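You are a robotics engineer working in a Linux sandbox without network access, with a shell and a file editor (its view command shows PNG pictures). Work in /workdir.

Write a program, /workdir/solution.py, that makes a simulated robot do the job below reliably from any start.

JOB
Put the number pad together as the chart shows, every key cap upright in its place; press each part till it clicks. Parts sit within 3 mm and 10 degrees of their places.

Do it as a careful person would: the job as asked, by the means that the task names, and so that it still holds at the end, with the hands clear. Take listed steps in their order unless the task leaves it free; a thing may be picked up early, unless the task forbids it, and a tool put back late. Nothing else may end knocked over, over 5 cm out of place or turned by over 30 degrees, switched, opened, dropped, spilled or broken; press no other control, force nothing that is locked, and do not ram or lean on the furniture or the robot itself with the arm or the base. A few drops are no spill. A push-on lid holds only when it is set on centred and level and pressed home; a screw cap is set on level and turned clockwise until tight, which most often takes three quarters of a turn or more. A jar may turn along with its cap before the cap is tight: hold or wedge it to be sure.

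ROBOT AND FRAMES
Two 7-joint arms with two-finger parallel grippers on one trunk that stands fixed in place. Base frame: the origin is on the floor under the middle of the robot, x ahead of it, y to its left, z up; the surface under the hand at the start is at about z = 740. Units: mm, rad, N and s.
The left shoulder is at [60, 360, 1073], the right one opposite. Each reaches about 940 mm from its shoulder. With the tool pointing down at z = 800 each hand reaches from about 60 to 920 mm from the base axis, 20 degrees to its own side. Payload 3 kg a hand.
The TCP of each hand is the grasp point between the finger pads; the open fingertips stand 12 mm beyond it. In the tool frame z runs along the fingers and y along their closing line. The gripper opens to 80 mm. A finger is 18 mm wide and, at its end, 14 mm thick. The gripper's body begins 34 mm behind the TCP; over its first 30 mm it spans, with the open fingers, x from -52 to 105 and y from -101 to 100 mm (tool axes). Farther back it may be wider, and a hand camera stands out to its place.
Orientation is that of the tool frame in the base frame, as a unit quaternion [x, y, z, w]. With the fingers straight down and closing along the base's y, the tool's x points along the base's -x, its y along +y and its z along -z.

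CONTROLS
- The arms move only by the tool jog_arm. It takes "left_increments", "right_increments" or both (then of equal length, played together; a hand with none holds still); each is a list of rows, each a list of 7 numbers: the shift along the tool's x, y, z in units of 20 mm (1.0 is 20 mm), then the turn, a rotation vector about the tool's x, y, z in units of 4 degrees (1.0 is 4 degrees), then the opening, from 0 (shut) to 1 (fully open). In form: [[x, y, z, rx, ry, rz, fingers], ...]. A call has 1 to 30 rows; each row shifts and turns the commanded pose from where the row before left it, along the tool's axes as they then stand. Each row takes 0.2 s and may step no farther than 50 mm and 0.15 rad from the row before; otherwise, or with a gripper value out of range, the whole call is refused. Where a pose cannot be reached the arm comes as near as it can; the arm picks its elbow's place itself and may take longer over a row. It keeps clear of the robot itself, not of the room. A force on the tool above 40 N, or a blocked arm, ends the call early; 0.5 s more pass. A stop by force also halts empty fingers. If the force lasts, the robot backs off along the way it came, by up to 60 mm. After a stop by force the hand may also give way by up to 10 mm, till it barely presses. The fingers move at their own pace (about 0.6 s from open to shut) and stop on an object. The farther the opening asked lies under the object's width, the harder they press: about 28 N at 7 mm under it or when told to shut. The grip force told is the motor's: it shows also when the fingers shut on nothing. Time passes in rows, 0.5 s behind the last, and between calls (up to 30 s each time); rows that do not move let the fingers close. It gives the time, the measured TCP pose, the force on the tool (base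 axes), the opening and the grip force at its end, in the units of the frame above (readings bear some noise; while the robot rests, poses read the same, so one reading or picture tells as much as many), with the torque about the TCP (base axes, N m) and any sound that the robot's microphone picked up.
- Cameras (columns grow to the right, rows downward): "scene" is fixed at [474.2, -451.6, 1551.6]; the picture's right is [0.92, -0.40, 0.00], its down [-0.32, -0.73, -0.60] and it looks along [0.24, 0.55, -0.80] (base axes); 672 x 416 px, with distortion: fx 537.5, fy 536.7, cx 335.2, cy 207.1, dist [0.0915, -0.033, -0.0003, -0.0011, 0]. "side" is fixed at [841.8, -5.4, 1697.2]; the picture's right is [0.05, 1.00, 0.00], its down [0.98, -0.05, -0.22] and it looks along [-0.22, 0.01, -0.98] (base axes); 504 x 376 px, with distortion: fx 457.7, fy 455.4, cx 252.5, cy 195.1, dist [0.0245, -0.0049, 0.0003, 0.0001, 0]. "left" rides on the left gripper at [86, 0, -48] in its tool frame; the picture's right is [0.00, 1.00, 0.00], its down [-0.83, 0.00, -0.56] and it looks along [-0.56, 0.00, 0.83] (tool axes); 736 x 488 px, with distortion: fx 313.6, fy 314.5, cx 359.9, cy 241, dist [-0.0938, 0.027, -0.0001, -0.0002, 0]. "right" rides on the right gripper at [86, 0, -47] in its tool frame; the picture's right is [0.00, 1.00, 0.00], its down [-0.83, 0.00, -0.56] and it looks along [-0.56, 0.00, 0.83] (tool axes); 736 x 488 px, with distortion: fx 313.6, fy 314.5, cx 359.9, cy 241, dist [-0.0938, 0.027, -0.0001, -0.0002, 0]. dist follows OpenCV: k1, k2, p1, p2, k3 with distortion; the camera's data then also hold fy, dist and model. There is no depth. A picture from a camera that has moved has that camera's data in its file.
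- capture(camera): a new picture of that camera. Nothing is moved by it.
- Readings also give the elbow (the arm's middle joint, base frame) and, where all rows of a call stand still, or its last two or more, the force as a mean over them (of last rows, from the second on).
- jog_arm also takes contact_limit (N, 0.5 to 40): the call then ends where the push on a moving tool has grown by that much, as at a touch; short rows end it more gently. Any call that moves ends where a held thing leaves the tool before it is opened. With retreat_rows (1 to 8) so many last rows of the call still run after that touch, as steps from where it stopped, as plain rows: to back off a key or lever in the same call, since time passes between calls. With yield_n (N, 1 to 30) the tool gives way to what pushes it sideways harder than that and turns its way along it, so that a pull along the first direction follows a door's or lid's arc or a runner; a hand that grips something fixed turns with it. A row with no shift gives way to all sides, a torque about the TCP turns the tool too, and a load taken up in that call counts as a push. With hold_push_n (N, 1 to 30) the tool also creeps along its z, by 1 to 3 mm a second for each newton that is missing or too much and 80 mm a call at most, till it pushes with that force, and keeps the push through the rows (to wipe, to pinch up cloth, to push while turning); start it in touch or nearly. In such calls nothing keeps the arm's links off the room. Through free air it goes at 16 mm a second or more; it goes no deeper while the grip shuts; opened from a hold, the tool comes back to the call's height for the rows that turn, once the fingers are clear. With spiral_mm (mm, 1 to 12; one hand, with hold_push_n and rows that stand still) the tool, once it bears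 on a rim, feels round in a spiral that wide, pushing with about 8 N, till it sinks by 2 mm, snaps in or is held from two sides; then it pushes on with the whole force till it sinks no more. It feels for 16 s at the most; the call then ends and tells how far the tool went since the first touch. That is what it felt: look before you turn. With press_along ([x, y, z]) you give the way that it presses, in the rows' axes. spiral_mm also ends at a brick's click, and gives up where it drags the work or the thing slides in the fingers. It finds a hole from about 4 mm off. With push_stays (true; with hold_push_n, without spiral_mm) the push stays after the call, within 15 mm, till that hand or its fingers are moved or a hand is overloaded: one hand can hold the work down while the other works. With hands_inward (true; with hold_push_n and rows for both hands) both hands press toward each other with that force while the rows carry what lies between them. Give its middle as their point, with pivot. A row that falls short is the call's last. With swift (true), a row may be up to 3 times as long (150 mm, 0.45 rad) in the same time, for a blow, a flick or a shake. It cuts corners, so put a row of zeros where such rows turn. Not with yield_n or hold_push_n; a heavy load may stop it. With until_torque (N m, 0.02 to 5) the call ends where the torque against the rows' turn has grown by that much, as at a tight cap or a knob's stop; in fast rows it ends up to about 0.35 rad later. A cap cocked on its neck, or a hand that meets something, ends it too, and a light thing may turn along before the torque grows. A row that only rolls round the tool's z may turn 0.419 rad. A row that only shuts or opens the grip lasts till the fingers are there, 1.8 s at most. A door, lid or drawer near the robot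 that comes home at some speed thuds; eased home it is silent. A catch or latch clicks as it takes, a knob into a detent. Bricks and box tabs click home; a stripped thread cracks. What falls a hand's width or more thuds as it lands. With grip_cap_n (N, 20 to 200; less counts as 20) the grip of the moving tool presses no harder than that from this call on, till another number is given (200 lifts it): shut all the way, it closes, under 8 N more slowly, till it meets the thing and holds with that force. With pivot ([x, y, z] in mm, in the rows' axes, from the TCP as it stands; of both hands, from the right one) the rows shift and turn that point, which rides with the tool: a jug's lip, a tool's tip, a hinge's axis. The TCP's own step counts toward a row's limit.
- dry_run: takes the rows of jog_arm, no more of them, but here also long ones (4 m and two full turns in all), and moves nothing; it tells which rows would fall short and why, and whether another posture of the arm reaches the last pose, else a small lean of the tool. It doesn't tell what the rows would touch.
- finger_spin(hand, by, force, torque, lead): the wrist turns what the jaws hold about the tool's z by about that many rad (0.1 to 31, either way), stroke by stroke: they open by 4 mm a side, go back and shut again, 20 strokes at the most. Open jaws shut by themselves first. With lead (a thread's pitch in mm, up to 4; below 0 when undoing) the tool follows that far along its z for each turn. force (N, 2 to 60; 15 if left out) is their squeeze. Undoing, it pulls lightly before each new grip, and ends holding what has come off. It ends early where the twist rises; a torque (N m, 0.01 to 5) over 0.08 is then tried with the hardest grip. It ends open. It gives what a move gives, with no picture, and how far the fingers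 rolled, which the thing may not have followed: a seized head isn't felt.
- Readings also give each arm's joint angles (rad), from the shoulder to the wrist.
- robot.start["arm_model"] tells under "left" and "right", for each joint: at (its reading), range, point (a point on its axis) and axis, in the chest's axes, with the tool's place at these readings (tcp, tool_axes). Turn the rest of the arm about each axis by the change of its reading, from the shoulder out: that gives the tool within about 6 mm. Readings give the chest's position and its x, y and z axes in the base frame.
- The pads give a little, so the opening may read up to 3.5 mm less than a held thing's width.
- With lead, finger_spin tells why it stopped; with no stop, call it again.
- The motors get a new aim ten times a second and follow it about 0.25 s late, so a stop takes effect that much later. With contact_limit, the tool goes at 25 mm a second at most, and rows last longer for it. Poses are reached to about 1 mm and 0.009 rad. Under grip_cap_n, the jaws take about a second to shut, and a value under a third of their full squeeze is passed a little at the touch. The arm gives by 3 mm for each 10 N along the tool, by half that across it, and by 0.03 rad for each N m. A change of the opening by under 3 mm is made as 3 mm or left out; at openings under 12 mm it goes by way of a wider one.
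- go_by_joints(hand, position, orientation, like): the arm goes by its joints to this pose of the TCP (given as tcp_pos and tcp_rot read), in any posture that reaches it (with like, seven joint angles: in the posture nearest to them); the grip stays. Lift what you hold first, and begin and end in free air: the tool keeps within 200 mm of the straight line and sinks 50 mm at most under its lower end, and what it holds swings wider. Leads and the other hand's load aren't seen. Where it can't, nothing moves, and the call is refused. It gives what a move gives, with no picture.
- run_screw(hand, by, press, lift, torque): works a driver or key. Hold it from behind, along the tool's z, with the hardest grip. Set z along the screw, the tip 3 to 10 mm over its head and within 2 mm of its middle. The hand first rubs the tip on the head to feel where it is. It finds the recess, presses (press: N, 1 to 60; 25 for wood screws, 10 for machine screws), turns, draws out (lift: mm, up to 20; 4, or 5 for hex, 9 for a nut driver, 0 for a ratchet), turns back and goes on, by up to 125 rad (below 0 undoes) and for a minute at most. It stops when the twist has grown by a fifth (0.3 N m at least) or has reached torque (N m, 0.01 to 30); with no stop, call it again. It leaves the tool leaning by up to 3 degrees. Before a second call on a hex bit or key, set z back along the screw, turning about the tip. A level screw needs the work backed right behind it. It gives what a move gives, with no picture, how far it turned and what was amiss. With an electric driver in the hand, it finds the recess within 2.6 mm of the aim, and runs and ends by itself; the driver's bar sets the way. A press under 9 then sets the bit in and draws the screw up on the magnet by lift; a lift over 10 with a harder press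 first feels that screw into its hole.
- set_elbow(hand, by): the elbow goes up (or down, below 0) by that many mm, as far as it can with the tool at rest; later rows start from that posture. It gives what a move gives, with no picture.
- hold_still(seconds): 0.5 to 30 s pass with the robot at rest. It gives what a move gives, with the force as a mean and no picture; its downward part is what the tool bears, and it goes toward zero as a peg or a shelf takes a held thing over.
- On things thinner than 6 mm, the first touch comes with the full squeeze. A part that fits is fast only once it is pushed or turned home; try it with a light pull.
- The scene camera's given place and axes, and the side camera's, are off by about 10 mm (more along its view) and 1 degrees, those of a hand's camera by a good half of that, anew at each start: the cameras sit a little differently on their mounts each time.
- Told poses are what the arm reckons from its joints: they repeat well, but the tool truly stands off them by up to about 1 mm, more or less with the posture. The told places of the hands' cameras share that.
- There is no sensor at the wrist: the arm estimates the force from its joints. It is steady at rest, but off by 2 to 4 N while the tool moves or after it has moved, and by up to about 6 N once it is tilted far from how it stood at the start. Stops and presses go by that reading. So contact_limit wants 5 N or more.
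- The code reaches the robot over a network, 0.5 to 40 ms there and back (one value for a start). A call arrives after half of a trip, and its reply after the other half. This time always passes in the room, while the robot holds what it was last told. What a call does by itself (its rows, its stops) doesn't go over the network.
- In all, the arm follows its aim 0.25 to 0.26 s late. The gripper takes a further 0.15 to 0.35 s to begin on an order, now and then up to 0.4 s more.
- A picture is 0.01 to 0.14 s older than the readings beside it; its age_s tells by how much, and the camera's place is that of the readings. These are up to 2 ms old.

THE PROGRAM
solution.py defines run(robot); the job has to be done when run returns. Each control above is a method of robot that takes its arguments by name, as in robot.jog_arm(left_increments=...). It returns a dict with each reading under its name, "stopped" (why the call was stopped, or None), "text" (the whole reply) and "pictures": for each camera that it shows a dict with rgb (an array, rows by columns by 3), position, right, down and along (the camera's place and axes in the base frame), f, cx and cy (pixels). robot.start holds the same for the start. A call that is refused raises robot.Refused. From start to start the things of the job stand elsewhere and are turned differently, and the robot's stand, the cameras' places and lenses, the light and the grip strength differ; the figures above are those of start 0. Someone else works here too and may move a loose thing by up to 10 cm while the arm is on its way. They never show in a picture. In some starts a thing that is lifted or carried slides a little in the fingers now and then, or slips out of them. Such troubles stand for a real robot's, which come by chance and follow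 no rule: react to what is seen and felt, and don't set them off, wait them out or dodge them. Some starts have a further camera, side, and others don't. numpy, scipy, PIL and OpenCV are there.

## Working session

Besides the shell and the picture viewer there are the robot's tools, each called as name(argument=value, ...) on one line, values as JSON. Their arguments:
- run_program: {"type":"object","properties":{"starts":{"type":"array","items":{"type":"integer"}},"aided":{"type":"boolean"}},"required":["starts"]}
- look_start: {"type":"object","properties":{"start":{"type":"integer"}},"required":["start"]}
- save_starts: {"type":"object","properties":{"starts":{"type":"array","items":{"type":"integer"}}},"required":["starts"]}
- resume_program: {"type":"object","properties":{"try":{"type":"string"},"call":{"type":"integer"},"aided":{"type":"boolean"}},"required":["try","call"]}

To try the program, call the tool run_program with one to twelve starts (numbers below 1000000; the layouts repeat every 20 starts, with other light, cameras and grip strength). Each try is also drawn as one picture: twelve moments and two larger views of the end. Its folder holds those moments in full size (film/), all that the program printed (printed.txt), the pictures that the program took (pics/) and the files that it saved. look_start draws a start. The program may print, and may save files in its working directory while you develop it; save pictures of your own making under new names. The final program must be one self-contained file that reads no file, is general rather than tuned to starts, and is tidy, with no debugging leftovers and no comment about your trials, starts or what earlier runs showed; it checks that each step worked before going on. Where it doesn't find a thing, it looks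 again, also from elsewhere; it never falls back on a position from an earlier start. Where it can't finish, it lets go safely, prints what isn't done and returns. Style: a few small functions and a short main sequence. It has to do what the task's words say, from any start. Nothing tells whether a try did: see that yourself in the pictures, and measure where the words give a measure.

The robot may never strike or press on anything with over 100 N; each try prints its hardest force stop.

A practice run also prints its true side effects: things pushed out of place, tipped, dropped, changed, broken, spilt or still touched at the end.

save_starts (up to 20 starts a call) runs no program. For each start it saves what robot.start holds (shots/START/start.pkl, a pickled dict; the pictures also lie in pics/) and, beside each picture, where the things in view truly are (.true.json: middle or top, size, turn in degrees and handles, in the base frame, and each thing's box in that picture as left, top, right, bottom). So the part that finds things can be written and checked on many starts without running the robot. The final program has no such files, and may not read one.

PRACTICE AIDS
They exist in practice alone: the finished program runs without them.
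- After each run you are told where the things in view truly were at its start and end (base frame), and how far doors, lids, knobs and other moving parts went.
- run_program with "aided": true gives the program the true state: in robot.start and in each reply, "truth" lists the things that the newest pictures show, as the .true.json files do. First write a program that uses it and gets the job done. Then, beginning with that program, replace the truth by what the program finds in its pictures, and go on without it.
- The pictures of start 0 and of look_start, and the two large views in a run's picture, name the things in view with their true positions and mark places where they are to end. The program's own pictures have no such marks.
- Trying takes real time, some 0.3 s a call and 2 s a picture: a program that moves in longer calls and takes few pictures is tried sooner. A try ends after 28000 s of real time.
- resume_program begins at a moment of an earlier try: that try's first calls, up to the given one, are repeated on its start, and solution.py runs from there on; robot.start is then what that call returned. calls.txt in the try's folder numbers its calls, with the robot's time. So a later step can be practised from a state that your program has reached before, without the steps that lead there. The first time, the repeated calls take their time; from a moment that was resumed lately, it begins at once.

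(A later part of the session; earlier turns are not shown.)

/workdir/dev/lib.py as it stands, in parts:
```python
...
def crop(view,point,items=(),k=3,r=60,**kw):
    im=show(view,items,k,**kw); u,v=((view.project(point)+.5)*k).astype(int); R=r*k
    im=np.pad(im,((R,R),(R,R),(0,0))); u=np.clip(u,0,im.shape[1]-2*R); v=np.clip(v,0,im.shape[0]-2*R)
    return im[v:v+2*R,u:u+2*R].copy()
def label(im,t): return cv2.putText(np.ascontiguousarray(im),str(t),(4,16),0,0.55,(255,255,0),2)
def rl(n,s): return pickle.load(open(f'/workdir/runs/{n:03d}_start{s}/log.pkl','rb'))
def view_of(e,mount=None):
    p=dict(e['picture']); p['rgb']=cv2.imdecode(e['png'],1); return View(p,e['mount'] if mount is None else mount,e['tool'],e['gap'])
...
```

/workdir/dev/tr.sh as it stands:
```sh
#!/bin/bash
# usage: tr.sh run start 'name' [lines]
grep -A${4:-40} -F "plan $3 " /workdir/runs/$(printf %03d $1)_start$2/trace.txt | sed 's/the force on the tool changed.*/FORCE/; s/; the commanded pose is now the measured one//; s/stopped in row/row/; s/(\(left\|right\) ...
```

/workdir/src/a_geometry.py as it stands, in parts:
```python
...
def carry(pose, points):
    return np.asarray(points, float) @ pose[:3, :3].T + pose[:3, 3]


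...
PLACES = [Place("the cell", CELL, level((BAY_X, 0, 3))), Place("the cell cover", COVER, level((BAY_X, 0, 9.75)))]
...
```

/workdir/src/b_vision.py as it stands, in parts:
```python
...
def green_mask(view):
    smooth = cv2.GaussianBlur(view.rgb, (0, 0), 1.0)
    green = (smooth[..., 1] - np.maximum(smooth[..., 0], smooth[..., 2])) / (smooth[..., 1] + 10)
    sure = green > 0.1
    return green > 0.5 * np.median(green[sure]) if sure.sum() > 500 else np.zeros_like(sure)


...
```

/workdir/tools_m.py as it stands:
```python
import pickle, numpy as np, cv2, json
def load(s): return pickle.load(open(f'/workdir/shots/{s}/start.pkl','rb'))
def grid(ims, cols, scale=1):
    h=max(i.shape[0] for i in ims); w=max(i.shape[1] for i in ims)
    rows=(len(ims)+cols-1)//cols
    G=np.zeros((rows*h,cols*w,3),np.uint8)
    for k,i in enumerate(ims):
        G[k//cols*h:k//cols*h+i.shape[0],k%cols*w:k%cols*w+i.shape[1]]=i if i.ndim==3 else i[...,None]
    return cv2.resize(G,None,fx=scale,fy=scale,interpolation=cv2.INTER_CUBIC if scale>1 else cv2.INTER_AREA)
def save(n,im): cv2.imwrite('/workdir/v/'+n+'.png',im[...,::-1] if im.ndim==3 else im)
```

View /workdir/runs/017_start4/film.png

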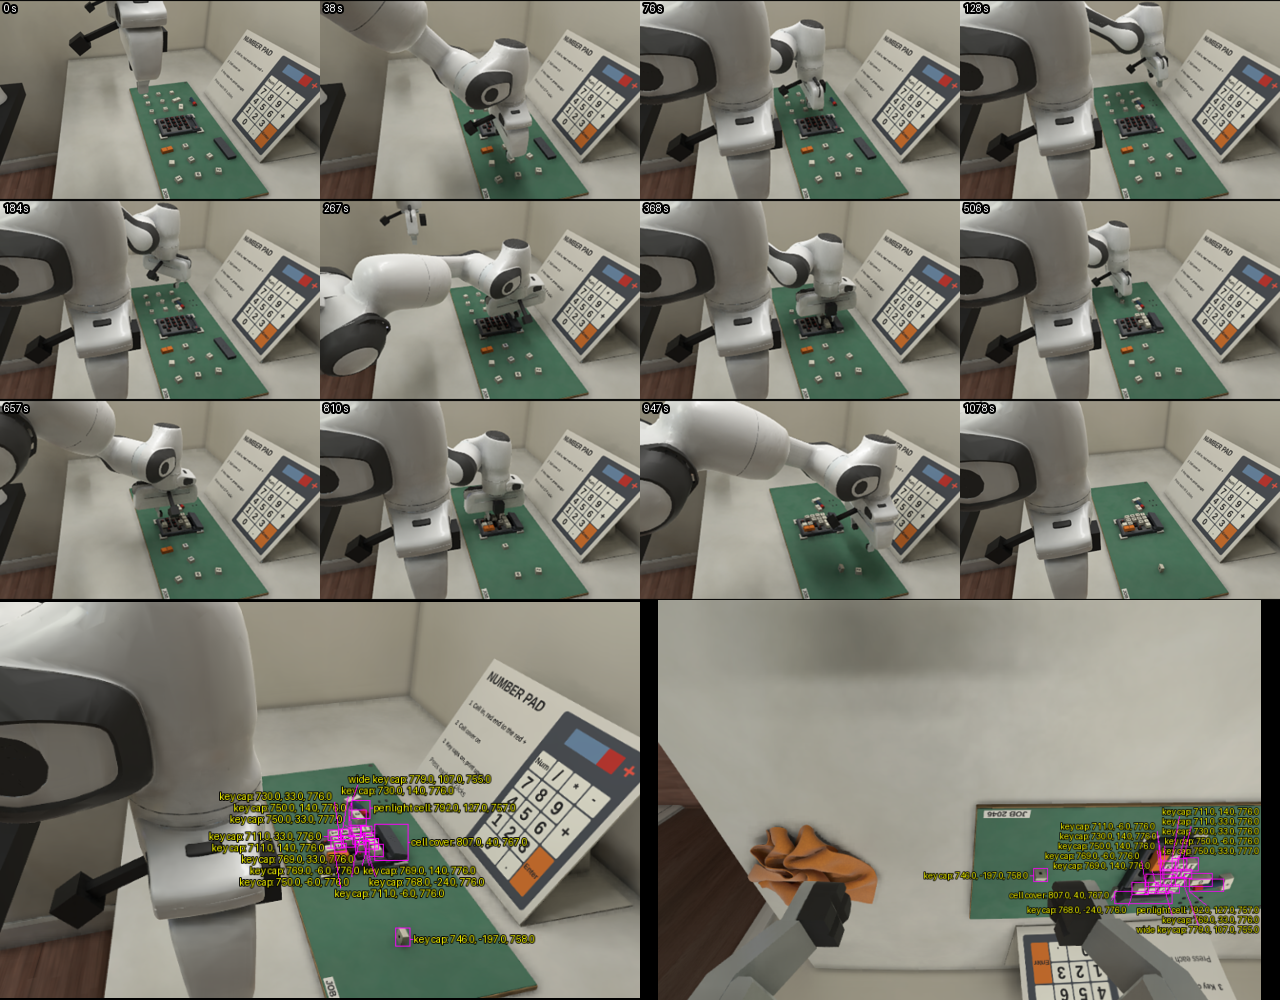

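```bash
cd /workdir; grep -h "^chart" -A1 runs/01[4-8]*/trace.txt | paste - - - | cut -c1-150; grep -H "^plan cell" runs/01[4-7]*/trace.txt | cut -c6-200 | awk '!s[$1$2$3]++' ; python - <<'E'
import json,glob
for s in range(20):
    seen={}
    for f in glob.glob(f'/workdir/shots/{s}/pics/*.true.json')+glob.glob(f'/workdir/shots/{s}/*.true.json'):
        d=json.load(open(f))
        for t in (d if isinstance(d,list) else d.get('things',d)):
            if isinstance(t,dict) and 'cap' not in t.get('name',''): seen[t['name']]=t
    if s==0: print(seen)
    print(s,{k:(v.get('middle') or v.get('top'),v.get('turn')) for k,v in seen.items()})
E
```

```text
chart [[   0.87    0.04   -0.49]	 [ 980.65 -124.46  854.87]]	--
chart [[   0.87    0.03   -0.49]	 [ 969.38 -150.44  855.61]]	--
chart [[   0.87   -0.02   -0.5 ]	 [ 985.12 -105.24  854.83]]	--
chart [[   0.87   -0.01   -0.49]	 [ 977.   -113.49  854.49]]	--
chart [[   0.87   -0.05   -0.5 ]	 [ 970.36 -118.14  854.79]]	--
chart [[   0.86   -0.07   -0.5 ]	 [ 971.85 -108.81  855.24]]	
017_start1/trace.txt:plan cell left price 8.5 hand [-1.79  0.   17.16] [-88.56  10.    -0.    -0.  ] [-90.  10.  -0.  -0.] body 6.9
017_start1/trace.txt:plan cell cover right price 46.3 hand [ -1.25 -19.24  17.08] [93.85 -5.99 -5.99 -0.31] [90.   -5.99 -5.99 -0.31] body 7.5
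017_start3/trace.txt:plan cell cover right price 73.6 hand [-1.98 -1.5  17.78] [93.87 -9.   -0.    0.  ] [90. -9.  0.  0.] body 4.1
017_start4/trace.txt:plan cell left price 7.5 hand [-1.55  0.   16.76] [-89.94   9.     0.     0.  ] [-90.   9.  -0.  -0.] body 23.1
017_start4/trace.txt:plan cell cover right price 47.6 hand [-1.53 -1.3  17.6 ] [93.97 -6.99 -5.99 -0.37] [90.   -6.99 -5.99 -0.37] body 9.7
017_start5/trace.txt:plan cell left price 7.5 hand [-1.55  0.   16.76] [-90.34   9.    -0.    -0.  ] [-90.   9.  -0.  -0.] body 15.5
017_start5/trace.txt:plan cell cover right price 53.7 hand [-1.73 -1.93 17.57] [93.98 -8.   -2.   -0.14] [90.   -8.   -2.   -0.14] body 7.5
017_start6/trace.txt:plan cell left price 7.5 hand [-1.55  0.   16.76] [-90.1   9.   -0.   -0. ] [-90.   9.  -0.  -0.] body 16.3
017_start6/trace.txt:plan cell cover right price 81.6 hand [-1.98  0.   17.78] [94.04 -9.    0.   -0.  ] [90. -9.  0.  0.] body 2.0
017_start7/trace.txt:plan cell left price 7.5 hand [-1.55  0.   16.76] [-89.81   9.    -0.    -0.  ] [-90.   9.  -0.  -0.] body 21.7
017_start7/trace.txt:plan cell cover right price 84.4 hand [-1.98  0.   17.78] [93.97 -9.    0.   -0.  ] [90. -9.  0.  0.] body 1.3
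{'penlight cell': {'name': 'penlight cell', 'centre': [849.0, 135.0, 757.0], 'size': [50.0, 14.0, 14.0], 'yaw': -90.0, 'tilt': 0, 'foot_top_z': [750.0, 764.0], 'box': [283, 297, 315, 306]}, 'cell cover': {'name': 'cell cover', 'centre': [849.0, -135.0, 755.0], 'size': [88.0, 27.0, 11.0], 'yaw': -86.0, 'tilt': 0, 'foot_top_z': [750.0, 761.0], 'box': [115, 289, 172, 308]}}
0 {'penlight cell': (None, None), 'cell cover': (None, None)}
1 {'penlight cell': (None, None), 'cell cover': (None, None)}
2 {'penlight cell': (None, None), 'cell cover': (None, None)}
3 {'penlight cell': (None, None), 'cell cover': (None, None)}
4 {'penlight cell': (None, None), 'cell cover': (None, None)}
5 {'penlight cell': (None, None), 'cell cover': (None, None)}
6 {'penlight cell': (None, None), 'cell cover': (None, None)}
7 {'penlight cell': (None, None), 'cell cover': (None, None)}
8 {'penlight cell': (None, None), 'cell cover': (None, None)}
9 {'penlight cell': (None, None), 'cell cover': (None, None)}
10 {'penlight cell': (None, None), 'cell cover': (None, None)}
11 {'penlight cell': (None, None), 'cell cover': (None, None)}
12 {'penlight cell': (None, None), 'cell cover': (None, None)}
13 {'penlight cell': (None, None), 'cell cover': (None, None)}
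14 {'penlight cell': (None, None), 'cell cover': (None, None)}
15 {'penlight cell': (None, None), 'cell cover': (None, None)}
16 {'penlight cell': (None, None), 'cell cover': (None, None)}
17 {'penlight cell': (None, None), 'cell cover': (None, None)}
18 {'penlight cell': (None, None), 'cell cover': (None, None)}
19 {'penlight cell': (None, None), 'cell cover': (None, None)}
```

```bash
cd /workdir/dev; cat > t18.py <<'E'
from lib import *
ims=[]
for s,i in ((4,33),(4,157),(5,68),(6,164),(6,166),(5,149)):
    e=rl(17,s)[i]; ims.append(label(cv2.imdecode(e['png'],1),f'{s}:{i}'))
save('a',grid(ims,2))
E
python t18.py
```

```text
(no output)
```

View /workdir/v/a.png

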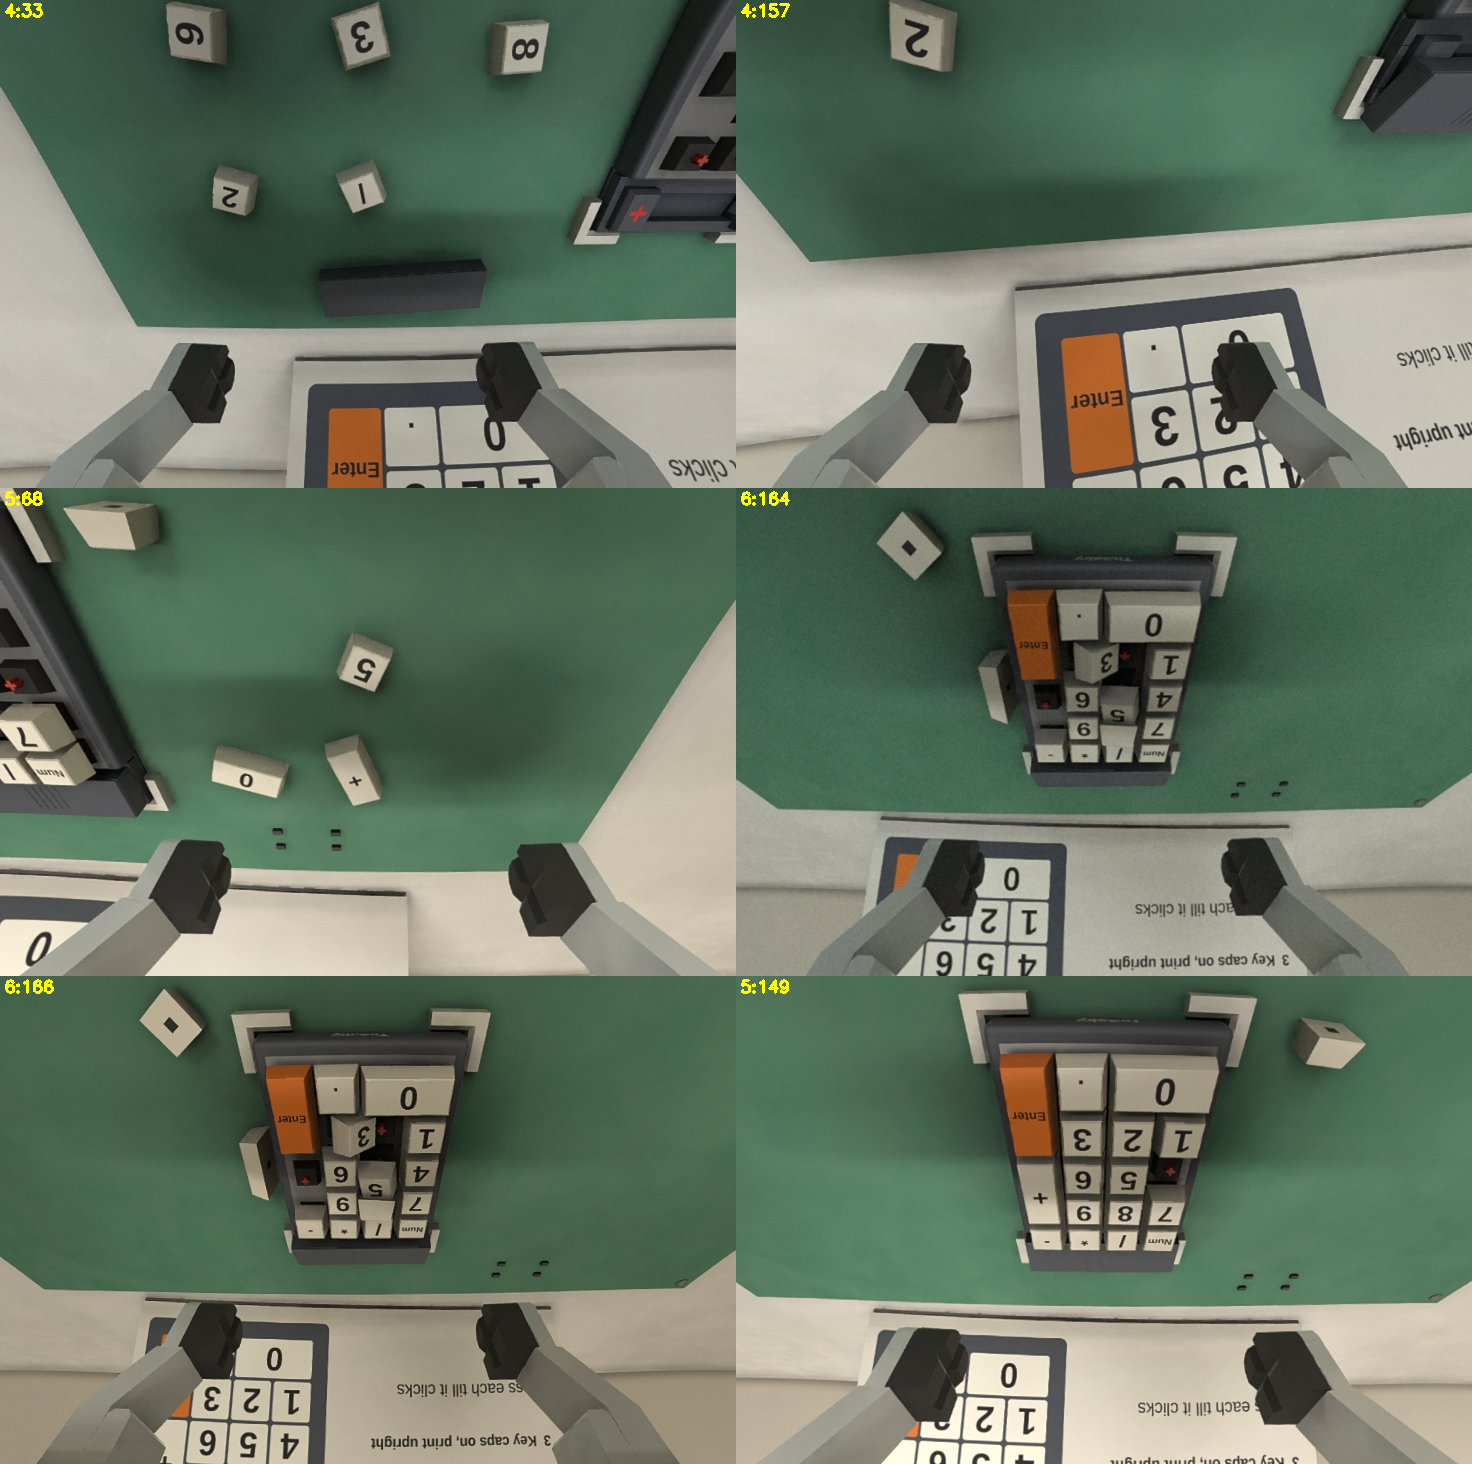

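```bash
cd /workdir; dev/tr.sh 17 5 '1' 48 | grep -v "stem" | cut -c1-140; cd dev; cat > t18.py <<'E'
from lib import *
ims=[]
L=rl(17,5)
for i in (147,148,149,150):
    e=L[i]; v=view_of(e); pad=e['pad']
    ims.append(label(crop(v,carry(pad,[-15,20,30]),[(p.solid,pad@p.pose) for p in PLACES if p.seat in((3,0),(3,1))],k=3,r=60),i))
save('a',grid(ims,4))
E
python t18.py
```

```text
plan 1 right price 5.2 hand [ 1.5 0. 13. ] [15.32 0. 0. 0. ] [-0. 0. 0. 0.] body 37.0
 . r [674.4, -214.2, 813.9] [15. 0. 0.] err [0. 0.9 0.9] F [1.1, 2.1, 1.9] gap 23.9 0.1 t 599.3 
 . r [673.7, -215.6, 808.4] [15. 0. -0.] err [-0.7 -0.5 -0.9] F [0.0, 1.8, 3.9] gap 23.9 0.0 t 600.2 
 . r [673.8, -215.6, 808.5] [15. 0. -0.] err F [0.1, 1.8, 3.8] gap 23.9 0.1 t 601.1 
seen [ 672.51 -215.41 750.3 15.59 0. ] 1.0 0.015927066599156974
 . r [673.9, -215.1, 780.3] [16. 0. -0.] err [-0.1 -0.1 0. ] F [1.3, -0.3, 1.6] gap 23.9 0.0 t 602.5 
 . r [674.3, -215.3, 767.0] [16. 0. -0.] err [ 0.3 -0.3 -0.3] F [1.8, 1.2, 2.2] gap 23.9 0.0 t 603.8 
 . r [674.6, -215.1, 763.9] [15. 0. -0.] err [ 0.6 -0.1 0.6] F [1.5, 1.2, 3.2] gap 23.9 0.1 t 604.7 
 . r [674.5, -214.8, 764.3] [15. -0. 0.] err F [3.2, -0.2, 4.1] gap 16.4 18.4 t 606.6 
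 . r [674.5, -214.8, 764.3] [15. -0. 0.] err F [3.1, 0.0, 4.1] gap 16.4 18.6 t 607.5 
grip [-0.44 0.08 0. 0. 0. ] 0.97 gap 16.4
 . r [673.6, -214.5, 807.9] [15. -0. 0.] err [-0.4 0.5 -0.6] F [0.1, 1.5, 0.2] gap 16.4 18.2 t 608.5 
 . r [713.8, 34.5, 831.8] [ 0. 0. -0.] err [0.5 0.3 1.5] F [0.5, 0.5, 1.1] gap 16.4 18.4 t 610.8 
 . r [713.7, 34.2, 831.7] [ 0. 0. -0.] err F [0.1, 0.6, 0.5] gap 16.4 18.4 t 611.7 
hover [-0.01 -0.01 0. -0. 0. ] 1.0 gap 16.4
pad shift [0.69 0.31]
 . r [713.9, 34.4, 800.5] [-0. -0. 0.] err [-0.1 -0.2 0. ] F [-0.9, -0.2, 1.4] gap 16.4 18.5 t 613.3 
 . r [713.6, 34.5, 793.8] [ 0. -0. 0.] err [-0.4 -0.1 0.3] F [0.8, 0.7, 2.4] gap 16.4 18.5 t 615.0 
 . r [714.5, 35.0, 792.9] [ 0. -0. 0.] err [0.5 0.4 0.3] F [0.4, 0.9, 2.3] gap 16.4 18.7 t 616.3 
 . r [714.3, 34.9, 791.6] [-0. -0. 0.] err [ 0.3 0.3 -0.1] F [1.3, 0.6, 1.9] gap 16.4 18.4 t 617.6 
 . r [714.1, 34.2, 790.9] [ 0. -0. 0.] err [ 0.1 -0.4 0. ] F [0.5, 0.9, 1.1] gap 16.4 18.5 t 619.0 
 . r [714.2, 34.3, 789.8] [ 0. -0. 0.] err [ 0.2 -0.3 -0.2] F [1.0, 0.2, 0.9] gap 16.4 18.4 t 620.3 
 . r [714.1, 34.3, 789.8] [ 0. -0. 0.] err F [1.0, 0.0, 1.0] gap 16.4 18.4 t 621.2 
low [0.18 0.8 0. 0. 0. ] 0.46 gap 16.4
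 . r [713.6, 34.6, 786.6] [ 0. -0. 0.] err [-0.4 0. 4.1] F [0.9, 0.2, 0.7] gap 16.4 18.5 t 623.5 row 8 FORCE
down [-0.42 0.03 0.1 -0. 0.04]
 . r [713.5, 34.6, 786.6] [ 0. -0. 0.] err F [0.4, -0.3, 0.1] gap 21.4 0.0 t 625.0 
 . r [714.2, 34.6, 808.2] [ 0. -0. 0.] err [ 0.6 0. -0.2] F [-0.2, 0.8, 0.5] gap 21.4 0.0 t 625.9 
 . r [713.5, 34.3, 830.1] [ 0. -0. 0.] err [-0.5 -0.3 -0.2] F [0.2, 0.1, -1.1] gap 21.4 0.1 t 626.8 
 . r [713.4, 34.3, 829.8] [ 0. -0. 0.] err F [0.3, 0.0, -1.1] gap 21.4 0.1 t 627.7 
landed [-0.75 0.28 0. 0. 0. ] 0.62 clicks 0
 . r [718.6, 47.3, 815.8] [ 0. 8. -8.] err [0.1 0.5 0.3] F [-0.3, 2.0, 2.3] gap 0.0 24.8 t 629.3 
 . r [718.9, 46.4, 807.0] [ 0. 8. -8.] err [ 0.4 -0.4 0.5] F [-1.4, 1.4, 0.1] gap 0.0 25.2 t 630.6 
 . r [719.3, 46.9, 797.1] [ 0. 8. -8.] err [ 0.8 0.1 21.6] F [-0.4, 2.4, 3.3] gap 0.0 25.2 t 633.4 row 11 FORCE
press 9 [ 0.84 0.12 -0.45] 0
 . r [719.0, 46.9, 795.4] [ 0. 8. -8.] err [ 0.5 0.1 19.9] F [-2.4, -0.4, 5.1] gap 0.0 25.0 t 636.2 row 12 FORCE
press 18 [ 0.54 0.12 -2.15] 1
 . r [718.3, 46.3, 809.5] [ 0. 8. -8.] err [-0.7 -0.6 -2.9] F [-0.9, 2.7, -2.3] gap 0.0 24.9 t 637.1 
OK 1 637.1 562.5
plan 3 right price 3.1 hand [ 1.5 0. 13. ] [16.34 0. 0. -0. ] [-0. 0. 0. 0.] body 14.0
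 . r [718.4, 46.4, 810.7] [ 0. 8. -8.] err [-0.6 -0.5 -2.2] F [0.2, 2.3, -1.1] gap 0.0 24.8 t 638.3 
 . r [733.1, -155.8, 812.2] [17. 1. -0.] err [ 0.5 0.3 -0.7] F [0.5, 2.8, 0.1] gap 23.9 0.0 t 640.0 
```

View /workdir/v/a.png

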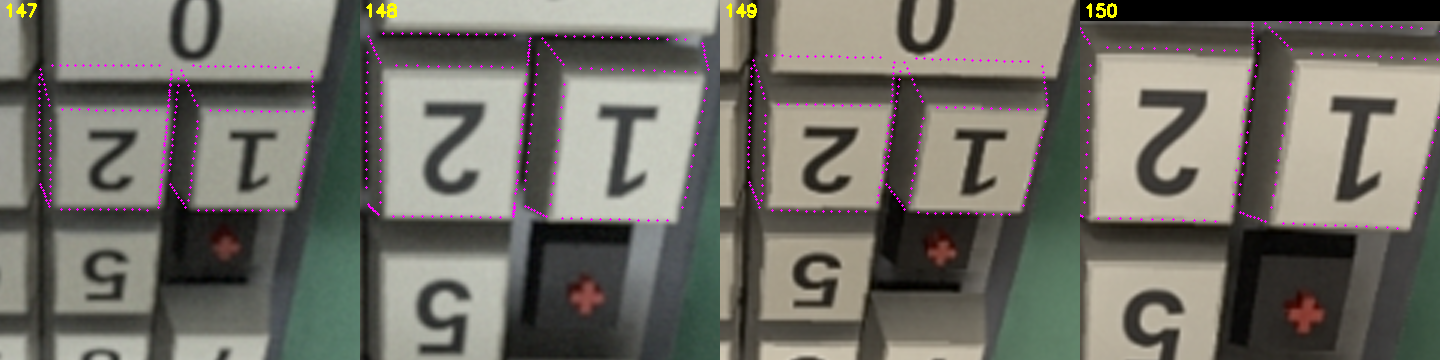

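```bash
cd /workdir/dev; cat > t18.py <<'E'
from lib import *
ims=[]
for r,s,i,pt in ((17,6,164,(0,0,20)),(17,6,166,(0,0,20)),(17,4,29,(60,125,5)),(17,4,184,(30,50,10)),(17,7,33,(30,0,20)),(17,3,25,(60,0,20))):
    e=rl(r,s)[i]; v=view_of(e); g=green_mask(v)
    sm=cv2.GaussianBlur(v.rgb,(0,0),1.0)+4
    mat=np.median(sm[g],axis=0)
    w=np.log(sm[...,0]/sm[...,2])-np.log(mat[0]/mat[2])
    print(e['tag'],mat)
    p=carry(e['pad'],pt)
    ims.append(label(crop(v,p,k=1,r=150,tint=False),f'{s}:{i}'))
    col=np.zeros_like(v.rgb)
    for lo,c in ((-9,(0,0,255)),(-.35,(0,160,255)),(-.2,(30,30,30)),(0,(70,70,70)),(.1,(130,0,130)),(.2,(200,200,0)),(.3,(255,255,255)),(.7,(255,0,0))): col[w>lo]=c
    col[g]=(0,90,0)
    v.rgb=col; ims.append(crop(v,p,k=1,r=150,gamma=1,tint=False))
save('a',grid(ims,4))
E
python t18.py
```

```text
final [ 68.44 103.5   82.12]
final [ 73.37 103.51  78.14]
survey [ 68.59 100.36  80.44]
final [ 77.13 113.67  92.3 ]
over - [61.19 88.71 70.26]
grip [62.43 85.25 65.38]
```

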